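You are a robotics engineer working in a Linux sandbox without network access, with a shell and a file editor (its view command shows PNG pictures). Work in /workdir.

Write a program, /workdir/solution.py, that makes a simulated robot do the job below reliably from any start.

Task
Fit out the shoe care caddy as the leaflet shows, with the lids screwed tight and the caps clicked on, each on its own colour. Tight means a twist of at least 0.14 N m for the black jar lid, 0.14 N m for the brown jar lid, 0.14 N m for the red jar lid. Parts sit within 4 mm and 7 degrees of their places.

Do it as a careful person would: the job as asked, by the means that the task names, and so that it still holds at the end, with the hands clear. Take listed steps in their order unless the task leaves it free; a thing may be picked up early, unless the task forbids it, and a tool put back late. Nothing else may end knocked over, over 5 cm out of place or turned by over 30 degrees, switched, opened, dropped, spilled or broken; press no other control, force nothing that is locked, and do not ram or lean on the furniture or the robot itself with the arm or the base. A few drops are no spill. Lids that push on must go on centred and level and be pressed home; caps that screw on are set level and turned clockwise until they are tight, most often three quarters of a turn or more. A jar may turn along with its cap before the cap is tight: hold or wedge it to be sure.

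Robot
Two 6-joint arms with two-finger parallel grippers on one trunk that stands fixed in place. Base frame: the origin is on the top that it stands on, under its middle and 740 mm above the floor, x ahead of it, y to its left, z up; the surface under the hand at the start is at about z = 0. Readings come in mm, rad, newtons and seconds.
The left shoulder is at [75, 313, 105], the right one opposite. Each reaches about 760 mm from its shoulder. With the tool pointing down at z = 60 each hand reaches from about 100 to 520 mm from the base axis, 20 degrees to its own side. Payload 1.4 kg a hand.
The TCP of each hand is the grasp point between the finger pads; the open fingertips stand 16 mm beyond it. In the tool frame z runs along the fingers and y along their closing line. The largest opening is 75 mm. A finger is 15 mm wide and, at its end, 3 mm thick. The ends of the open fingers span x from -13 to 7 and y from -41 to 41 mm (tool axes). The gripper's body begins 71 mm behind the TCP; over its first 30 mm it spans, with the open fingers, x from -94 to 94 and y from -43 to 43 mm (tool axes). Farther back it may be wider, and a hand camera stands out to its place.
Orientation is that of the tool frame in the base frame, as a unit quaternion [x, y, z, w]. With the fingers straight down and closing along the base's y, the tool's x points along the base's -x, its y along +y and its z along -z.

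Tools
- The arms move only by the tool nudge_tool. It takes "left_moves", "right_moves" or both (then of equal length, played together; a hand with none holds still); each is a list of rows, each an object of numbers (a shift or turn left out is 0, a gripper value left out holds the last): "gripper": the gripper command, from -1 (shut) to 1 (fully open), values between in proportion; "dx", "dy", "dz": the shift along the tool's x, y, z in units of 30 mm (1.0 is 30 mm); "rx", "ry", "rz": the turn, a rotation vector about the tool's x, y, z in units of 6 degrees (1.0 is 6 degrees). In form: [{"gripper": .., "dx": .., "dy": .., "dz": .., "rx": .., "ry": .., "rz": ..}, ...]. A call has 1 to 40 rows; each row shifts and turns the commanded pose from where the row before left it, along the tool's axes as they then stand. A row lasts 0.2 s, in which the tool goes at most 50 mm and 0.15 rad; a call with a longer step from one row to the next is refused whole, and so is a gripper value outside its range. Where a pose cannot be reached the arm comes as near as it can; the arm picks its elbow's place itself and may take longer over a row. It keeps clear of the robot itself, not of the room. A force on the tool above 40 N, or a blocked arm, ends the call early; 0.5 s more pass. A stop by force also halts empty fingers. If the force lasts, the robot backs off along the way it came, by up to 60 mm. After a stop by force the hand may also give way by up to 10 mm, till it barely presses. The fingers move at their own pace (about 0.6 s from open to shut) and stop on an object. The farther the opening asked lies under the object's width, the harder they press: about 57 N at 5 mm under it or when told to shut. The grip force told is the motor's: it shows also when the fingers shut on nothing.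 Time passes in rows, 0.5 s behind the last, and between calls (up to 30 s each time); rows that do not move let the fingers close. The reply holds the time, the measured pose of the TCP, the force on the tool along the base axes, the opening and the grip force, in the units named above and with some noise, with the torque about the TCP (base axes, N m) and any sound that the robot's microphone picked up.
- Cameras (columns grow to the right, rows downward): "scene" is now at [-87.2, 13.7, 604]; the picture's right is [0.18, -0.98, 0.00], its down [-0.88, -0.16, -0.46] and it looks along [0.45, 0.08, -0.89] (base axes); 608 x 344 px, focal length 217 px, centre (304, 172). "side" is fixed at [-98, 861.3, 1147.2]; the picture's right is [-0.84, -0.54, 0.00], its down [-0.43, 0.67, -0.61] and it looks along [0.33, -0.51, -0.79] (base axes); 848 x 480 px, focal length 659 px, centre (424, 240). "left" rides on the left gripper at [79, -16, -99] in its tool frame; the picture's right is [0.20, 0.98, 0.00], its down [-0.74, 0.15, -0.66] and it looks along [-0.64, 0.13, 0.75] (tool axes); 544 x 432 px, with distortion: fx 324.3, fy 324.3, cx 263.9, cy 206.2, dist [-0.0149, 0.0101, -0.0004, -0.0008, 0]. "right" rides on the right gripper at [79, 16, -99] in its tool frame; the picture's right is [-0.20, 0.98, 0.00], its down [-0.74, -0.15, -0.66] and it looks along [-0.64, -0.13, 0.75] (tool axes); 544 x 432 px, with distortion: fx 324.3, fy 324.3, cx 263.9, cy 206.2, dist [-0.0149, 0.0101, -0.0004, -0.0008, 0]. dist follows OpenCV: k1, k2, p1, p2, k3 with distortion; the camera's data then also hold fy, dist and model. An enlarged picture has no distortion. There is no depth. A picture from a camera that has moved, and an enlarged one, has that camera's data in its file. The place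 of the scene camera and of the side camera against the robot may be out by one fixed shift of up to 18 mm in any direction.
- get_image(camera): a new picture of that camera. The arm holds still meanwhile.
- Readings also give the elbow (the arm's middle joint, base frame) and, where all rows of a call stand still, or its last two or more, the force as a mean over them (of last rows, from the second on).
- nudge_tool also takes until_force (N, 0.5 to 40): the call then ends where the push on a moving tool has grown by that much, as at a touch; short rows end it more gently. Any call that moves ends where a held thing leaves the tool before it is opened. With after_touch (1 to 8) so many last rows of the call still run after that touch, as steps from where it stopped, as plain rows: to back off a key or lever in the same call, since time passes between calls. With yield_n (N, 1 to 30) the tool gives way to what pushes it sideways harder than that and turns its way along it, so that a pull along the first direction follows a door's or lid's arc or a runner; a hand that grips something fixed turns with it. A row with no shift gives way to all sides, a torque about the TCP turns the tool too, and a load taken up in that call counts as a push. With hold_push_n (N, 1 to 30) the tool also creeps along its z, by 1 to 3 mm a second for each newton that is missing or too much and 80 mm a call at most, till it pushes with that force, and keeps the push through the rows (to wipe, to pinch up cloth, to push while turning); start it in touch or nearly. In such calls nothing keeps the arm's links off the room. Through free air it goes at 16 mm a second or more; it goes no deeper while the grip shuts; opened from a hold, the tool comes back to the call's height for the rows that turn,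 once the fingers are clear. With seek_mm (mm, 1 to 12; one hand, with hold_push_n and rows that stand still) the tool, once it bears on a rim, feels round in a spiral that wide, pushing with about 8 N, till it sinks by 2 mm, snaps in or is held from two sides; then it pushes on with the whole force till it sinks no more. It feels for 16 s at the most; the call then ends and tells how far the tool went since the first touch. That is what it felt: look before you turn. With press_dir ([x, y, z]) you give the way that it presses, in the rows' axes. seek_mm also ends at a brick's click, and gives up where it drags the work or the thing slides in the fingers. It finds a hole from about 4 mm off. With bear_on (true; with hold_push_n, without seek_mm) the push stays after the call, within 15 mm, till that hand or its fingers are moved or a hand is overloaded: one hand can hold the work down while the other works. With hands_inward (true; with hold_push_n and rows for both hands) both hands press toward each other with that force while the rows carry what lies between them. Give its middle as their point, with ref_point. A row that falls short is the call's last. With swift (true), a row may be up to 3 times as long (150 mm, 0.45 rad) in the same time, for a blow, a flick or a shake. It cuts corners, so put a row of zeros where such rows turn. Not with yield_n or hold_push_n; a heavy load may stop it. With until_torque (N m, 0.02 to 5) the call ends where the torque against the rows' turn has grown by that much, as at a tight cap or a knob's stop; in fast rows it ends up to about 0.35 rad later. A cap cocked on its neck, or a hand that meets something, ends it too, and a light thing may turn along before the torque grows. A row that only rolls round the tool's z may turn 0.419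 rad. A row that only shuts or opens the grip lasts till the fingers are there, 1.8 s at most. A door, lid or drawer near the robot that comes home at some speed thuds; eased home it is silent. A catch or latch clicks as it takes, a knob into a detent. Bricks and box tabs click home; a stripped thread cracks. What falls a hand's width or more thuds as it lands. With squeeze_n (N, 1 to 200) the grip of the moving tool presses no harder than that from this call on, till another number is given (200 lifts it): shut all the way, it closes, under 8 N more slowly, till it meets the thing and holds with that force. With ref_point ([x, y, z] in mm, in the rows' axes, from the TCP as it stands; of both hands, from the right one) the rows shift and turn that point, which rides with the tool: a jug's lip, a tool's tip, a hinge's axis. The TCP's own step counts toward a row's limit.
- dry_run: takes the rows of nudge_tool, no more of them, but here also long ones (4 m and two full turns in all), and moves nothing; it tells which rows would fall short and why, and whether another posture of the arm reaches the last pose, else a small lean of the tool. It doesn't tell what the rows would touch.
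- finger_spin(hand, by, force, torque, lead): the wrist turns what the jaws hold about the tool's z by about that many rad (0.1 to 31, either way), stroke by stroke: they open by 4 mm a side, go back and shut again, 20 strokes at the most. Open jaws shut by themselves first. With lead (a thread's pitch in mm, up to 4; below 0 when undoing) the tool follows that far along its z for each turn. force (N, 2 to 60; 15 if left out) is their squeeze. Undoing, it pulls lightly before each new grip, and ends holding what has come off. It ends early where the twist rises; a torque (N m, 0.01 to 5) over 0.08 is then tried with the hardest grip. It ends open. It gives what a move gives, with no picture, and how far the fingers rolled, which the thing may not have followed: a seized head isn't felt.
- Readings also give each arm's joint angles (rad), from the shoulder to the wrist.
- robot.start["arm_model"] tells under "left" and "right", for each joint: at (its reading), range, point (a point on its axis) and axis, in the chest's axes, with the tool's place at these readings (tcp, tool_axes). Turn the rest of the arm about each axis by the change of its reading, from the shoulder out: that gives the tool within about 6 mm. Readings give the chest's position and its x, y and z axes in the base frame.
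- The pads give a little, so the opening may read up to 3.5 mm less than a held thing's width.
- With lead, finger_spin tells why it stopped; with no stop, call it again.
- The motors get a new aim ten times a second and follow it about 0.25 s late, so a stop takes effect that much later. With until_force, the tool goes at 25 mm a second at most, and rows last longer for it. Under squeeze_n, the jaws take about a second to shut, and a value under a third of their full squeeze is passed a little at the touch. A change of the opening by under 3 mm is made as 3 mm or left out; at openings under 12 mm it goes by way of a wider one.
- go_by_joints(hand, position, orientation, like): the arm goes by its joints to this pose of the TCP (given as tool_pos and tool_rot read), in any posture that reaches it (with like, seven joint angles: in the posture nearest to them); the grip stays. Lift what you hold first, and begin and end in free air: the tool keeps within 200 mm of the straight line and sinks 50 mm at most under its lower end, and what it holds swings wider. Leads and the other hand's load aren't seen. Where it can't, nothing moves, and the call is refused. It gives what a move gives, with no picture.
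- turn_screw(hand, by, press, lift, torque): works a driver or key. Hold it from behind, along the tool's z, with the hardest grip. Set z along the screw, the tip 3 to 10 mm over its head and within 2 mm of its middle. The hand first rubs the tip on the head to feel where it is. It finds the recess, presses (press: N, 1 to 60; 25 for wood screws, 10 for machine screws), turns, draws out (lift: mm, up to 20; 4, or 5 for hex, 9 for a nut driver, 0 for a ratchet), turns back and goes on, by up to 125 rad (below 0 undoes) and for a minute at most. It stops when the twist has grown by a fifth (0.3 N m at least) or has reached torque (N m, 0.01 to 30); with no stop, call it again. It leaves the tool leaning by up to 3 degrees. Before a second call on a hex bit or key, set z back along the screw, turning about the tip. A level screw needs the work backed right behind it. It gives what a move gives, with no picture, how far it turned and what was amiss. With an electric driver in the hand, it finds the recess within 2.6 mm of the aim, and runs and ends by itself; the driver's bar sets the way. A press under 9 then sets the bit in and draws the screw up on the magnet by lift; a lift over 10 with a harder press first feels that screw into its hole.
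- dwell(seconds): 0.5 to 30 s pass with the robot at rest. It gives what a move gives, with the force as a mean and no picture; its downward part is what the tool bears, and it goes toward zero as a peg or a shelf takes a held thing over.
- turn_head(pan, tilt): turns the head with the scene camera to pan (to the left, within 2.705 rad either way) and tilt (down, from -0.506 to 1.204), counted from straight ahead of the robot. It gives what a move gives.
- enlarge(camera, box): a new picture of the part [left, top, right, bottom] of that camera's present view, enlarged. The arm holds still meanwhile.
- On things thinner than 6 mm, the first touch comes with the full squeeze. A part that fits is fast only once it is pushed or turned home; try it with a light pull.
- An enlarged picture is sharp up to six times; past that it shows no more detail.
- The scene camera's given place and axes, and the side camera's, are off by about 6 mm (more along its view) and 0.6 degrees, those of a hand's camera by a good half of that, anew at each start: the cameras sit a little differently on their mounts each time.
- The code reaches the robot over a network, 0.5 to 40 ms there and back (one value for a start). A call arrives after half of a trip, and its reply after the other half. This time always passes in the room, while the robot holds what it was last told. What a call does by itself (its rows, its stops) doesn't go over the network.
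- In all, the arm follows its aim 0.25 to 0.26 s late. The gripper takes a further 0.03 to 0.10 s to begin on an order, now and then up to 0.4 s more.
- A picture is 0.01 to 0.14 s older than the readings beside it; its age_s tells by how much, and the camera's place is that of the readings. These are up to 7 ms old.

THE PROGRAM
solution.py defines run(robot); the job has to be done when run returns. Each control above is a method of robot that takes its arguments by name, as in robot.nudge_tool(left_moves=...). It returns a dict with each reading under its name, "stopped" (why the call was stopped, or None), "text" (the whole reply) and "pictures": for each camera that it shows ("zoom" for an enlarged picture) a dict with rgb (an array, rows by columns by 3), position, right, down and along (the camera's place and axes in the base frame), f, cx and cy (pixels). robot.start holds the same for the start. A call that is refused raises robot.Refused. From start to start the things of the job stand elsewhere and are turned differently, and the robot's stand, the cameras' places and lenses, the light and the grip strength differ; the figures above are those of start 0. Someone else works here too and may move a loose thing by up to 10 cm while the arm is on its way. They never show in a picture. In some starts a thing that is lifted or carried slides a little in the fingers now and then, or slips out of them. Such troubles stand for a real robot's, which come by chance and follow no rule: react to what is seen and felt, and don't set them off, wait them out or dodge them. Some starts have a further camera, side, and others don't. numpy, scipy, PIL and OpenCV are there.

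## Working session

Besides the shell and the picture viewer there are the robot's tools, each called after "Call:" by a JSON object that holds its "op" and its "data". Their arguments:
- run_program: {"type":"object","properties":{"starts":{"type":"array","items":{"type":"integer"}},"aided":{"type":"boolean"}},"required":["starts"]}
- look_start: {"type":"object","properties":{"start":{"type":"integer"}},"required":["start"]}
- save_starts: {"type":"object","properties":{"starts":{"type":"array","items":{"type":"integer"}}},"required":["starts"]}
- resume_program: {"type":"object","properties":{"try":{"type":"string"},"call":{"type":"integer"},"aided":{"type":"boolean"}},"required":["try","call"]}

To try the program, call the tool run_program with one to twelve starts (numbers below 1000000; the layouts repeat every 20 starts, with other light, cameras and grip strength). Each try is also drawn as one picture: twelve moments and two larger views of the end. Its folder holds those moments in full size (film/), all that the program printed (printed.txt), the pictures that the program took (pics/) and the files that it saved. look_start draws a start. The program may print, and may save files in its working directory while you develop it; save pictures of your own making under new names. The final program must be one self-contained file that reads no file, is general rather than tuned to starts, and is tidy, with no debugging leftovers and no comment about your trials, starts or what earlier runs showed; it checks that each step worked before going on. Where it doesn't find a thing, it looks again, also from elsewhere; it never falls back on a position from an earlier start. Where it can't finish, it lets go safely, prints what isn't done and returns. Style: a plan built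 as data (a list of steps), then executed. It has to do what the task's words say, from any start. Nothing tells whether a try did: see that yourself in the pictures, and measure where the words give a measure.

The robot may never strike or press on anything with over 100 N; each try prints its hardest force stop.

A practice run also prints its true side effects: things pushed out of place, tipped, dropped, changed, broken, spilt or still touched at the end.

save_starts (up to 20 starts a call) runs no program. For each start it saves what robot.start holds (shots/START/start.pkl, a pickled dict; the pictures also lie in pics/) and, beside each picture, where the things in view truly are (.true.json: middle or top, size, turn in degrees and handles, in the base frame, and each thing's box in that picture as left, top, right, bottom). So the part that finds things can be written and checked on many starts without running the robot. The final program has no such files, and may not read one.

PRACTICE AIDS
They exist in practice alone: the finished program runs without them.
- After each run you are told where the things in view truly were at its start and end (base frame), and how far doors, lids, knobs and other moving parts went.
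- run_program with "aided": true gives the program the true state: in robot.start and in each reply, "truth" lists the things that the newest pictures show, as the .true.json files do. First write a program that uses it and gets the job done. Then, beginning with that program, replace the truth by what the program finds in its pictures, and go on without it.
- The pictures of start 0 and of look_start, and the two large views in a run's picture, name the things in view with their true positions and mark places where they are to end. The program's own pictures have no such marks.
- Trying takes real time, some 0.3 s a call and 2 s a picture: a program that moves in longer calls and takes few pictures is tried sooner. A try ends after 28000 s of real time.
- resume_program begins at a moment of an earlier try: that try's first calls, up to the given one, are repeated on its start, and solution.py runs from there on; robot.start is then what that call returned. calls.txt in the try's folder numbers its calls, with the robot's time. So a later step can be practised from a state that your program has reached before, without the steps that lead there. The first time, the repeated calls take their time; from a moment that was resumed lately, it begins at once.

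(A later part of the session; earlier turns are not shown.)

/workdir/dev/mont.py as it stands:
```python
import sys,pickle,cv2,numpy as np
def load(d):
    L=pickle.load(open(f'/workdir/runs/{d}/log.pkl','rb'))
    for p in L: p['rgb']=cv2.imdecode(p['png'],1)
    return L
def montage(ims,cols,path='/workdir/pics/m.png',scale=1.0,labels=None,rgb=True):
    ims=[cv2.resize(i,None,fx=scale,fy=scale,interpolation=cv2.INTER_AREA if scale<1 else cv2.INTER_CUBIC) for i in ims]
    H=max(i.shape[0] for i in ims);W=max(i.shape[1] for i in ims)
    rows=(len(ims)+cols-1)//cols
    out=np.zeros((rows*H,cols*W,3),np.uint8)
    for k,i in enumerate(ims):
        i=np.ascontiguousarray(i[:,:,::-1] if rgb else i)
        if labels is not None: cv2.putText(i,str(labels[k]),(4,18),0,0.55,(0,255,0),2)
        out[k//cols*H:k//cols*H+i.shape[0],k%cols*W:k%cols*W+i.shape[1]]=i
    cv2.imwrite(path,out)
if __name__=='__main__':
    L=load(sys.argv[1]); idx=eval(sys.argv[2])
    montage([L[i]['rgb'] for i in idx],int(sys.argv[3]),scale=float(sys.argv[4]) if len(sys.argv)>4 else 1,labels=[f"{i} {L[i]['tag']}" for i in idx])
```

Call:
{"op": "run_program", "data": {"starts": [0,1,2,3,4,5,7,8,9,10], "aided": true}}

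```text
start 0: the program ran to its end; ended at 7 s after 19 calls; force stops 0; side effects: none; picture: runs/005_start0/film.png
truly, at the start (base frame, mm): shoe care caddy middle [399.0, 109.0, 25.0], turned 93.0 degrees; slotted divider middle [387.0, 433.0, 29.0], turned -90.0 degrees; slotted divider middle [332.0, 433.0, 29.0], turned -90.0 degrees; handle panel middle [442.0, 433.0, 66.0], turned -90.0 degrees; black dauber middle [265.0, 468.0, 64.0], turned -90.0 degrees; brown dauber middle [265.0, 398.0, 64.0], turned -90.0 degrees; red dauber middle [265.0, 538.0, 64.0], turned -90.0 degrees; shoe horn middle [265.0, 333.0, 64.0], turned -90.0 degrees; black polish jar middle [362.0, -98.0, 31.0], turned -90.0 degrees; brown polish jar middle [363.0, -181.0, 31.0], turned -90.0 degrees; red polish jar middle [381.0, -285.0, 31.0], turned -166.0 degrees; white cleaner bottle middle [464.0, -206.0, 55.0], turned 8.0 degrees; blue gloss bottle middle [448.0, -271.0, 55.0], turned -90.0 degrees; black jar lid middle [264.0, -188.0, 16.0], turned -77.0 degrees; brown jar lid middle [245.0, -287.0, 13.0], turned -87.0 degrees; red jar lid middle [279.0, -99.0, 16.0], turned -90.0 degrees
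truly, at the end (base frame, mm): shoe care caddy middle [399.0, 109.0, 25.0], turned 93.0 degrees; slotted divider middle [387.0, 433.0, 29.0], turned -90.0 degrees; slotted divider middle [332.0, 433.0, 29.0], turned -90.0 degrees; handle panel middle [442.0, 433.0, 66.0], turned -90.0 degrees; black dauber middle [265.0, 468.0, 64.0], turned -90.0 degrees; brown dauber middle [265.0, 398.0, 64.0], turned -90.0 degrees; red dauber middle [265.0, 538.0, 64.0], turned -90.0 degrees; shoe horn middle [265.0, 333.0, 64.0], turned -90.0 degrees; black polish jar middle [362.0, -98.0, 31.0], turned -90.0 degrees; brown polish jar middle [363.0, -181.0, 31.0], turned -90.0 degrees; red polish jar middle [381.0, -285.0, 31.0], turned -166.0 degrees; white cleaner bottle middle [464.0, -206.0, 55.0], turned 8.0 degrees; blue gloss bottle middle [448.0, -271.0, 55.0], turned -90.0 degrees; black jar lid middle [264.0, -188.0, 16.0], turned -77.0 degrees; brown jar lid middle [245.0, -287.0, 13.0], turned -87.0 degrees; red jar lid middle [279.0, -99.0, 16.0], turned -90.0 degrees

start 1: the program ran to its end; ended at 7 s after 19 calls; force stops 0; side effects: none; picture: runs/005_start1/film.png
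truly, at the start (base frame, mm): shoe care caddy middle [251.0, 55.0, 25.0], turned 170.0 degrees; slotted divider middle [387.0, 333.0, 29.0], turned -90.0 degrees; slotted divider middle [332.0, 333.0, 29.0], turned -90.0 degrees; handle panel middle [442.0, 333.0, 66.0], turned -90.0 degrees; black dauber middle [265.0, 368.0, 64.0], turned -90.0 degrees; brown dauber middle [265.0, 298.0, 64.0], turned -90.0 degrees; red dauber middle [265.0, 438.0, 64.0], turned -90.0 degrees; shoe horn middle [265.0, 233.0, 64.0], turned -90.0 degrees; black polish jar middle [342.0, -215.0, 31.0], turned -93.0 degrees; brown polish jar middle [338.0, -298.0, 31.0], turned -93.0 degrees; red polish jar middle [333.0, -381.0, 31.0], turned -93.0 degrees; white cleaner bottle middle [397.0, -324.0, 55.0], turned -115.0 degrees; blue gloss bottle middle [430.0, -414.0, 55.0], turned 160.0 degrees; black jar lid middle [230.0, -298.0, 16.0], turned -135.0 degrees; brown jar lid middle [250.0, -376.0, 16.0], turned -93.0 degrees; red jar lid middle [259.0, -211.0, 16.0], turned -93.0 degrees
truly, at the end (base frame, mm): shoe care caddy middle [251.0, 55.0, 25.0], turned 170.0 degrees; slotted divider middle [387.0, 333.0, 29.0], turned -90.0 degrees; slotted divider middle [332.0, 333.0, 29.0], turned -90.0 degrees; handle panel middle [442.0, 333.0, 66.0], turned -90.0 degrees; black dauber middle [265.0, 368.0, 64.0], turned -90.0 degrees; brown dauber middle [265.0, 298.0, 64.0], turned -90.0 degrees; red dauber middle [265.0, 438.0, 64.0], turned -90.0 degrees; shoe horn middle [265.0, 233.0, 64.0], turned -90.0 degrees; black polish jar middle [342.0, -215.0, 31.0], turned -93.0 degrees; brown polish jar middle [338.0, -298.0, 31.0], turned -93.0 degrees; red polish jar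 middle [333.0, -381.0, 31.0], turned -93.0 degrees; white cleaner bottle middle [397.0, -324.0, 55.0], turned -115.0 degrees; blue gloss bottle middle [430.0, -414.0, 55.0], turned 160.0 degrees; black jar lid middle [230.0, -298.0, 16.0], turned -135.0 degrees; brown jar lid middle [250.0, -376.0, 16.0], turned -93.0 degrees; red jar lid middle [259.0, -211.0, 16.0], turned -93.0 degrees

start 2: the program ran to its end; ended at 6 s after 19 calls; force stops 0; side effects: none; picture: runs/005_start2/film.png
truly, at the start (base frame, mm): shoe care caddy middle [279.0, 7.0, 25.0], turned 29.0 degrees; slotted divider middle [376.0, 336.0, 29.0], turned -92.0 degrees; slotted divider middle [321.0, 338.0, 29.0], turned -92.0 degrees; handle panel middle [431.0, 334.0, 66.0], turned -92.0 degrees; black dauber middle [255.0, 375.0, 64.0], turned -92.0 degrees; brown dauber middle [253.0, 305.0, 64.0], turned -92.0 degrees; red dauber middle [257.0, 445.0, 64.0], turned -92.0 degrees; shoe horn middle [251.0, 240.0, 64.0], turned -92.0 degrees; black polish jar middle [362.0, -198.0, 31.0], turned -136.0 degrees; brown polish jar middle [371.0, -291.0, 31.0], turned 150.0 degrees; red polish jar middle [349.0, -396.0, 31.0], turned 122.0 degrees; white cleaner bottle middle [432.0, -325.0, 55.0], turned -90.0 degrees; blue gloss bottle middle [455.0, -373.0, 55.0], turned 114.0 degrees; black jar lid middle [289.0, -309.0, 16.0], turned -23.0 degrees; brown jar lid middle [243.0, -410.0, 14.0], turned -89.0 degrees; red jar lid middle [264.0, -212.0, 16.0], turned -90.0 degrees
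truly, at the end (base frame, mm): shoe care caddy middle [279.0, 7.0, 25.0], turned 29.0 degrees; slotted divider middle [376.0, 336.0, 29.0], turned -92.0 degrees; slotted divider middle [321.0, 338.0, 29.0], turned -92.0 degrees; handle panel middle [431.0, 334.0, 66.0], turned -92.0 degrees; black dauber middle [255.0, 375.0, 64.0], turned -92.0 degrees; brown dauber middle [253.0, 305.0, 64.0], turned -92.0 degrees; red dauber middle [257.0, 445.0, 64.0], turned -92.0 degrees; shoe horn middle [251.0, 240.0, 64.0], turned -92.0 degrees; black polish jar middle [362.0, -198.0, 31.0], turned -136.0 degrees; brown polish jar middle [371.0, -291.0, 31.0], turned 150.0 degrees; red polish jar middle [349.0, -396.0, 31.0], turned 122.0 degrees; white cleaner bottle middle [432.0, -325.0, 55.0], turned -90.0 degrees; blue gloss bottle middle [455.0, -373.0, 55.0], turned 114.0 degrees; black jar lid middle [289.0, -309.0, 16.0], turned -23.0 degrees; brown jar lid middle [243.0, -410.0, 14.0], turned -89.0 degrees; red jar lid middle [264.0, -212.0, 16.0], turned -90.0 degrees

start 3: the program ran to its end; ended at 7 s after 19 calls; force stops 0; side effects: none; picture: runs/005_start3/film.png
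truly, at the start (base frame, mm): shoe care caddy middle [259.0, 124.0, 25.0], turned 173.0 degrees; slotted divider middle [379.0, 438.0, 29.0], turned -91.0 degrees; slotted divider middle [324.0, 439.0, 29.0], turned -91.0 degrees; handle panel middle [434.0, 438.0, 66.0], turned -91.0 degrees; black dauber middle [257.0, 474.0, 64.0], turned -91.0 degrees; brown dauber middle [256.0, 404.0, 64.0], turned -91.0 degrees; red dauber middle [258.0, 544.0, 64.0], turned -91.0 degrees; shoe horn middle [256.0, 339.0, 64.0], turned -91.0 degrees; black polish jar middle [346.0, -96.0, 31.0], turned -66.0 degrees; brown polish jar middle [337.0, -195.0, 31.0], turned -93.0 degrees; red polish jar middle [333.0, -277.0, 31.0], turned -93.0 degrees; white cleaner bottle middle [421.0, -229.0, 55.0], turned -93.0 degrees; blue gloss bottle middle [417.0, -289.0, 55.0], turned -93.0 degrees; black jar lid middle [255.0, -190.0, 16.0], turned -93.0 degrees; brown jar lid middle [250.0, -273.0, 16.0], turned -93.0 degrees; red jar lid middle [225.0, -103.0, 16.0], turned -74.0 degrees
truly, at the end (base frame, mm): shoe care caddy middle [259.0, 124.0, 25.0], turned 173.0 degrees; slotted divider middle [379.0, 438.0, 29.0], turned -91.0 degrees; slotted divider middle [324.0, 439.0, 29.0], turned -91.0 degrees; handle panel middle [434.0, 438.0, 66.0], turned -91.0 degrees; black dauber middle [257.0, 474.0, 64.0], turned -91.0 degrees; brown dauber middle [256.0, 404.0, 64.0], turned -91.0 degrees; red dauber middle [258.0, 544.0, 64.0], turned -91.0 degrees; shoe horn middle [256.0, 339.0, 64.0], turned -91.0 degrees; black polish jar middle [346.0, -96.0, 31.0], turned -66.0 degrees; brown polish jar middle [337.0, -195.0, 31.0], turned -93.0 degrees; red polish jar middle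 [333.0, -277.0, 31.0], turned -93.0 degrees; white cleaner bottle middle [421.0, -229.0, 55.0], turned -93.0 degrees; blue gloss bottle middle [417.0, -289.0, 55.0], turned -93.0 degrees; black jar lid middle [255.0, -190.0, 16.0], turned -93.0 degrees; brown jar lid middle [250.0, -273.0, 16.0], turned -93.0 degrees; red jar lid middle [225.0, -103.0, 16.0], turned -74.0 degrees

start 4: the program ran to its end; ended at 6 s after 19 calls; force stops 0; side effects: none; picture: runs/005_start4/film.png
truly, at the start (base frame, mm): shoe care caddy middle [281.0, 137.0, 25.0], turned 176.0 degrees; slotted divider middle [387.0, 433.0, 29.0], turned -90.0 degrees; slotted divider middle [332.0, 433.0, 29.0], turned -90.0 degrees; handle panel middle [442.0, 433.0, 66.0], turned -90.0 degrees; black dauber middle [265.0, 468.0, 64.0], turned -90.0 degrees; brown dauber middle [265.0, 398.0, 64.0], turned -90.0 degrees; red dauber middle [265.0, 538.0, 64.0], turned -90.0 degrees; shoe horn middle [265.0, 333.0, 64.0], turned -90.0 degrees; black polish jar middle [358.0, -122.0, 31.0], turned -123.0 degrees; brown polish jar middle [347.0, -195.0, 31.0], turned -90.0 degrees; red polish jar middle [347.0, -278.0, 31.0], turned -90.0 degrees; white cleaner bottle middle [432.0, -225.0, 55.0], turned -90.0 degrees; blue gloss bottle middle [521.0, -307.0, 15.0], turned 89.0 degrees; black jar lid middle [264.0, -195.0, 16.0], turned -90.0 degrees; brown jar lid middle [244.0, -273.0, 16.0], turned 11.0 degrees; red jar lid middle [229.0, -114.0, 16.0], turned 71.0 degrees
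truly, at the end (base frame, mm): shoe care caddy middle [281.0, 137.0, 25.0], turned 176.0 degrees; slotted divider middle [387.0, 433.0, 29.0], turned -90.0 degrees; slotted divider middle [332.0, 433.0, 29.0], turned -90.0 degrees; handle panel middle [442.0, 433.0, 66.0], turned -90.0 degrees; black dauber middle [265.0, 468.0, 64.0], turned -90.0 degrees; brown dauber middle [265.0, 398.0, 64.0], turned -90.0 degrees; red dauber middle [265.0, 538.0, 64.0], turned -90.0 degrees; shoe horn middle [265.0, 333.0, 64.0], turned -90.0 degrees; black polish jar middle [358.0, -122.0, 31.0], turned -123.0 degrees; brown polish jar middle [347.0, -195.0, 31.0], turned -90.0 degrees; red polish jar middle [347.0, -278.0, 31.0], turned -90.0 degrees; white cleaner bottle middle [432.0, -225.0, 55.0], turned -90.0 degrees; blue gloss bottle middle [521.0, -307.0, 15.0], turned 89.0 degrees; black jar lid middle [264.0, -195.0, 16.0], turned -90.0 degrees; brown jar lid middle [244.0, -273.0, 16.0], turned 11.0 degrees; red jar lid middle [229.0, -114.0, 16.0], turned 71.0 degrees

start 5: the program ran to its end; ended at 7 s after 19 calls; force stops 0; side effects: none; picture: runs/005_start5/film.png
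truly, at the start (base frame, mm): shoe care caddy middle [225.0, 103.0, 25.0], turned -82.0 degrees; slotted divider middle [337.0, 433.0, 29.0], turned -90.0 degrees; slotted divider middle [282.0, 433.0, 29.0], turned -90.0 degrees; handle panel middle [392.0, 433.0, 66.0], turned -90.0 degrees; black dauber middle [215.0, 468.0, 64.0], turned -90.0 degrees; brown dauber middle [215.0, 398.0, 64.0], turned -90.0 degrees; red dauber middle [215.0, 538.0, 64.0], turned -90.0 degrees; shoe horn middle [215.0, 333.0, 64.0], turned -90.0 degrees; black polish jar middle [297.0, -112.0, 31.0], turned -90.0 degrees; brown polish jar middle [339.0, -227.0, 31.0], turned 176.0 degrees; red polish jar middle [292.0, -308.0, 31.0], turned -177.0 degrees; white cleaner bottle middle [400.0, -216.0, 55.0], turned -128.0 degrees; blue gloss bottle middle [381.0, -313.0, 55.0], turned 130.0 degrees; black jar lid middle [175.0, -184.0, 15.0], turned -83.0 degrees; brown jar lid middle [214.0, -278.0, 16.0], turned -90.0 degrees; red jar lid middle [214.0, -112.0, 16.0], turned -90.0 degrees
truly, at the end (base frame, mm): shoe care caddy middle [225.0, 103.0, 25.0], turned -82.0 degrees; slotted divider middle [337.0, 433.0, 29.0], turned -90.0 degrees; slotted divider middle [282.0, 433.0, 29.0], turned -90.0 degrees; handle panel middle [392.0, 433.0, 66.0], turned -90.0 degrees; black dauber middle [215.0, 468.0, 64.0], turned -90.0 degrees; brown dauber middle [215.0, 398.0, 64.0], turned -90.0 degrees; red dauber middle [215.0, 538.0, 64.0], turned -90.0 degrees; shoe horn middle [215.0, 333.0, 64.0], turned -90.0 degrees; black polish jar middle [297.0, -112.0, 31.0], turned -90.0 degrees; brown polish jar middle [339.0, -227.0, 31.0], turned 176.0 degrees; red polish jar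 middle [292.0, -308.0, 31.0], turned -177.0 degrees; white cleaner bottle middle [400.0, -216.0, 55.0], turned -128.0 degrees; blue gloss bottle middle [381.0, -313.0, 55.0], turned 130.0 degrees; black jar lid middle [175.0, -184.0, 15.0], turned -83.0 degrees; brown jar lid middle [214.0, -278.0, 16.0], turned -90.0 degrees; red jar lid middle [214.0, -112.0, 16.0], turned -90.0 degrees

start 7: the program ran to its end; ended at 6 s after 19 calls; force stops 0; side effects: none; picture: runs/005_start7/film.png
truly, at the start (base frame, mm): shoe care caddy middle [272.0, 1.0, 25.0], turned -152.0 degrees; slotted divider middle [394.0, 341.0, 29.0], turned -88.0 degrees; slotted divider middle [339.0, 340.0, 29.0], turned -88.0 degrees; handle panel middle [449.0, 343.0, 66.0], turned -88.0 degrees; black dauber middle [270.0, 372.0, 64.0], turned -88.0 degrees; brown dauber middle [273.0, 302.0, 64.0], turned -88.0 degrees; red dauber middle [268.0, 442.0, 64.0], turned -88.0 degrees; shoe horn middle [275.0, 237.0, 64.0], turned -88.0 degrees; black polish jar middle [376.0, -213.0, 31.0], turned 11.0 degrees; brown polish jar middle [346.0, -303.0, 31.0], turned -90.0 degrees; red polish jar middle [327.0, -399.0, 31.0], turned -110.0 degrees; white cleaner bottle middle [431.0, -333.0, 55.0], turned -90.0 degrees; blue gloss bottle middle [460.0, -406.0, 55.0], turned 26.0 degrees; black jar lid middle [219.0, -310.0, 14.0], turned 21.0 degrees; brown jar lid middle [239.0, -401.0, 16.0], turned -114.0 degrees; red jar lid middle [263.0, -220.0, 16.0], turned -90.0 degrees
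truly, at the end (base frame, mm): shoe care caddy middle [272.0, 1.0, 25.0], turned -152.0 degrees; slotted divider middle [394.0, 341.0, 29.0], turned -88.0 degrees; slotted divider middle [339.0, 340.0, 29.0], turned -88.0 degrees; handle panel middle [449.0, 343.0, 66.0], turned -88.0 degrees; black dauber middle [270.0, 372.0, 64.0], turned -88.0 degrees; brown dauber middle [273.0, 302.0, 64.0], turned -88.0 degrees; red dauber middle [268.0, 442.0, 64.0], turned -88.0 degrees; shoe horn middle [275.0, 237.0, 64.0], turned -88.0 degrees; black polish jar middle [376.0, -213.0, 31.0], turned 11.0 degrees; brown polish jar middle [346.0, -303.0, 31.0], turned -90.0 degrees; red polish jar middle [327.0, -399.0, 31.0], turned -110.0 degrees; white cleaner bottle middle [431.0, -333.0, 55.0], turned -90.0 degrees; blue gloss bottle middle [460.0, -406.0, 55.0], turned 26.0 degrees; black jar lid middle [219.0, -310.0, 14.0], turned 21.0 degrees; brown jar lid middle [239.0, -401.0, 16.0], turned -114.0 degrees; red jar lid middle [263.0, -220.0, 16.0], turned -90.0 degrees

start 8: the program ran to its end; ended at 7 s after 19 calls; force stops 0; side effects: none; picture: runs/005_start8/film.png
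truly, at the start (base frame, mm): shoe care caddy middle [295.0, 131.0, 25.0], turned 0.0 degrees; slotted divider middle [387.0, 433.0, 29.0], turned -90.0 degrees; slotted divider middle [332.0, 433.0, 29.0], turned -90.0 degrees; handle panel middle [442.0, 433.0, 66.0], turned -90.0 degrees; black dauber middle [265.0, 468.0, 64.0], turned -90.0 degrees; brown dauber middle [265.0, 398.0, 64.0], turned -90.0 degrees; red dauber middle [265.0, 538.0, 64.0], turned -90.0 degrees; shoe horn middle [265.0, 333.0, 64.0], turned -90.0 degrees; black polish jar middle [331.0, -113.0, 31.0], turned -91.0 degrees; brown polish jar middle [335.0, -210.0, 31.0], turned 16.0 degrees; red polish jar middle [325.0, -293.0, 31.0], turned 109.0 degrees; white cleaner bottle middle [433.0, -219.0, 55.0], turned -35.0 degrees; blue gloss bottle middle [412.0, -287.0, 55.0], turned -91.0 degrees; black jar lid middle [246.0, -194.0, 16.0], turned -91.0 degrees; brown jar lid middle [231.0, -292.0, 16.0], turned -177.0 degrees; red jar lid middle [248.0, -111.0, 16.0], turned -91.0 degrees
truly, at the end (base frame, mm): shoe care caddy middle [295.0, 131.0, 25.0], turned 0.0 degrees; slotted divider middle [387.0, 433.0, 29.0], turned -90.0 degrees; slotted divider middle [332.0, 433.0, 29.0], turned -90.0 degrees; handle panel middle [442.0, 433.0, 66.0], turned -90.0 degrees; black dauber middle [265.0, 468.0, 64.0], turned -90.0 degrees; brown dauber middle [265.0, 398.0, 64.0], turned -90.0 degrees; red dauber middle [265.0, 538.0, 64.0], turned -90.0 degrees; shoe horn middle [265.0, 333.0, 64.0], turned -90.0 degrees; black polish jar middle [331.0, -113.0, 31.0], turned -91.0 degrees; brown polish jar middle [335.0, -210.0, 31.0], turned 16.0 degrees; red polish jar middle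 [325.0, -293.0, 31.0], turned 109.0 degrees; white cleaner bottle middle [433.0, -219.0, 55.0], turned -35.0 degrees; blue gloss bottle middle [412.0, -287.0, 55.0], turned -91.0 degrees; black jar lid middle [246.0, -194.0, 16.0], turned -91.0 degrees; brown jar lid middle [231.0, -292.0, 16.0], turned -177.0 degrees; red jar lid middle [248.0, -111.0, 16.0], turned -91.0 degrees

start 9: the program ran to its end; ended at 6 s after 19 calls; force stops 0; side effects: none; picture: runs/005_start9/film.png
truly, at the start (base frame, mm): shoe care caddy middle [330.0, 59.0, 25.0], turned -177.0 degrees; slotted divider middle [386.0, 441.0, 29.0], turned -89.0 degrees; slotted divider middle [331.0, 440.0, 29.0], turned -89.0 degrees; handle panel middle [441.0, 443.0, 66.0], turned -89.0 degrees; black dauber middle [263.0, 473.0, 64.0], turned -89.0 degrees; brown dauber middle [265.0, 403.0, 64.0], turned -89.0 degrees; red dauber middle [262.0, 543.0, 64.0], turned -89.0 degrees; shoe horn middle [267.0, 338.0, 64.0], turned -89.0 degrees; black polish jar middle [340.0, -115.0, 31.0], turned -89.0 degrees; brown polish jar middle [341.0, -198.0, 31.0], turned -89.0 degrees; red polish jar middle [357.0, -287.0, 31.0], turned -44.0 degrees; white cleaner bottle middle [516.0, -228.0, 15.0], turned 92.0 degrees; blue gloss bottle middle [427.0, -287.0, 55.0], turned -89.0 degrees; black jar lid middle [258.0, -200.0, 16.0], turned -89.0 degrees; brown jar lid middle [259.0, -283.0, 16.0], turned -89.0 degrees; red jar lid middle [242.0, -122.0, 16.0], turned 7.0 degrees
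truly, at the end (base frame, mm): shoe care caddy middle [330.0, 59.0, 25.0], turned -177.0 degrees; slotted divider middle [386.0, 441.0, 29.0], turned -89.0 degrees; slotted divider middle [331.0, 440.0, 29.0], turned -89.0 degrees; handle panel middle [441.0, 443.0, 66.0], turned -89.0 degrees; black dauber middle [263.0, 473.0, 64.0], turned -89.0 degrees; brown dauber middle [265.0, 403.0, 64.0], turned -89.0 degrees; red dauber middle [262.0, 543.0, 64.0], turned -89.0 degrees; shoe horn middle [267.0, 338.0, 64.0], turned -89.0 degrees; black polish jar middle [340.0, -115.0, 31.0], turned -89.0 degrees; brown polish jar middle [341.0, -198.0, 31.0], turned -89.0 degrees; red polish jar middle [357.0, -287.0, 31.0], turned -44.0 degrees; white cleaner bottle middle [516.0, -228.0, 15.0], turned 92.0 degrees; blue gloss bottle middle [427.0, -287.0, 55.0], turned -89.0 degrees; black jar lid middle [258.0, -200.0, 16.0], turned -89.0 degrees; brown jar lid middle [259.0, -283.0, 16.0], turned -89.0 degrees; red jar lid middle [242.0, -122.0, 16.0], turned 7.0 degrees

start 10: the program ran to its end; ended at 7 s after 19 calls; force stops 0; side effects: none; picture: runs/005_start10/film.png
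truly, at the start (base frame, mm): shoe care caddy middle [265.0, 105.0, 25.0], turned 14.0 degrees; slotted divider middle [338.0, 434.0, 29.0], turned -92.0 degrees; slotted divider middle [283.0, 436.0, 29.0], turned -92.0 degrees; handle panel middle [393.0, 431.0, 66.0], turned -92.0 degrees; black dauber middle [217.0, 474.0, 64.0], turned -92.0 degrees; brown dauber middle [214.0, 404.0, 64.0], turned -92.0 degrees; red dauber middle [220.0, 544.0, 64.0], turned -92.0 degrees; shoe horn middle [212.0, 339.0, 64.0], turned -92.0 degrees; black polish jar middle [331.0, -116.0, 31.0], turned 126.0 degrees; brown polish jar middle [292.0, -191.0, 31.0], turned -91.0 degrees; red polish jar middle [291.0, -274.0, 31.0], turned -91.0 degrees; white cleaner bottle middle [409.0, -206.0, 55.0], turned 118.0 degrees; blue gloss bottle middle [351.0, -212.0, 55.0], turned -1.0 degrees; black jar lid middle [183.0, -171.0, 16.0], turned -18.0 degrees; brown jar lid middle [177.0, -293.0, 14.0], turned -8.0 degrees; red jar lid middle [180.0, -85.0, 14.0], turned 90.0 degrees
truly, at the end (base frame, mm): shoe care caddy middle [265.0, 105.0, 25.0], turned 14.0 degrees; slotted divider middle [338.0, 434.0, 29.0], turned -92.0 degrees; slotted divider middle [283.0, 436.0, 29.0], turned -92.0 degrees; handle panel middle [393.0, 431.0, 66.0], turned -92.0 degrees; black dauber middle [217.0, 474.0, 64.0], turned -92.0 degrees; brown dauber middle [214.0, 404.0, 64.0], turned -92.0 degrees; red dauber middle [220.0, 544.0, 64.0], turned -92.0 degrees; shoe horn middle [212.0, 339.0, 64.0], turned -92.0 degrees; black polish jar middle [331.0, -116.0, 31.0], turned 126.0 degrees; brown polish jar middle [292.0, -191.0, 31.0], turned -91.0 degrees; red polish jar middle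 [291.0, -274.0, 31.0], turned -91.0 degrees; white cleaner bottle middle [409.0, -206.0, 55.0], turned 118.0 degrees; blue gloss bottle middle [351.0, -212.0, 55.0], turned -1.0 degrees; black jar lid middle [183.0, -171.0, 16.0], turned -18.0 degrees; brown jar lid middle [177.0, -293.0, 14.0], turned -8.0 degrees; red jar lid middle [180.0, -85.0, 14.0], turned 90.0 degrees
```

```bash
cd /workdir; python3 - <<'E'
import sys; sys.path.insert(0,'dev')
from mont import *
S=[0,2,3,4,5,7,8,9,10]
montage([load(f'005_start{s}')[2]['rgb'] for s in S],3,labels=S)
L=load('005_start4')
montage([L[i]['rgb'] for i in [7,9,11,13,15,16]],2,path='pics/m2.png',scale=1.5)
E
```

```text
(no output)
```

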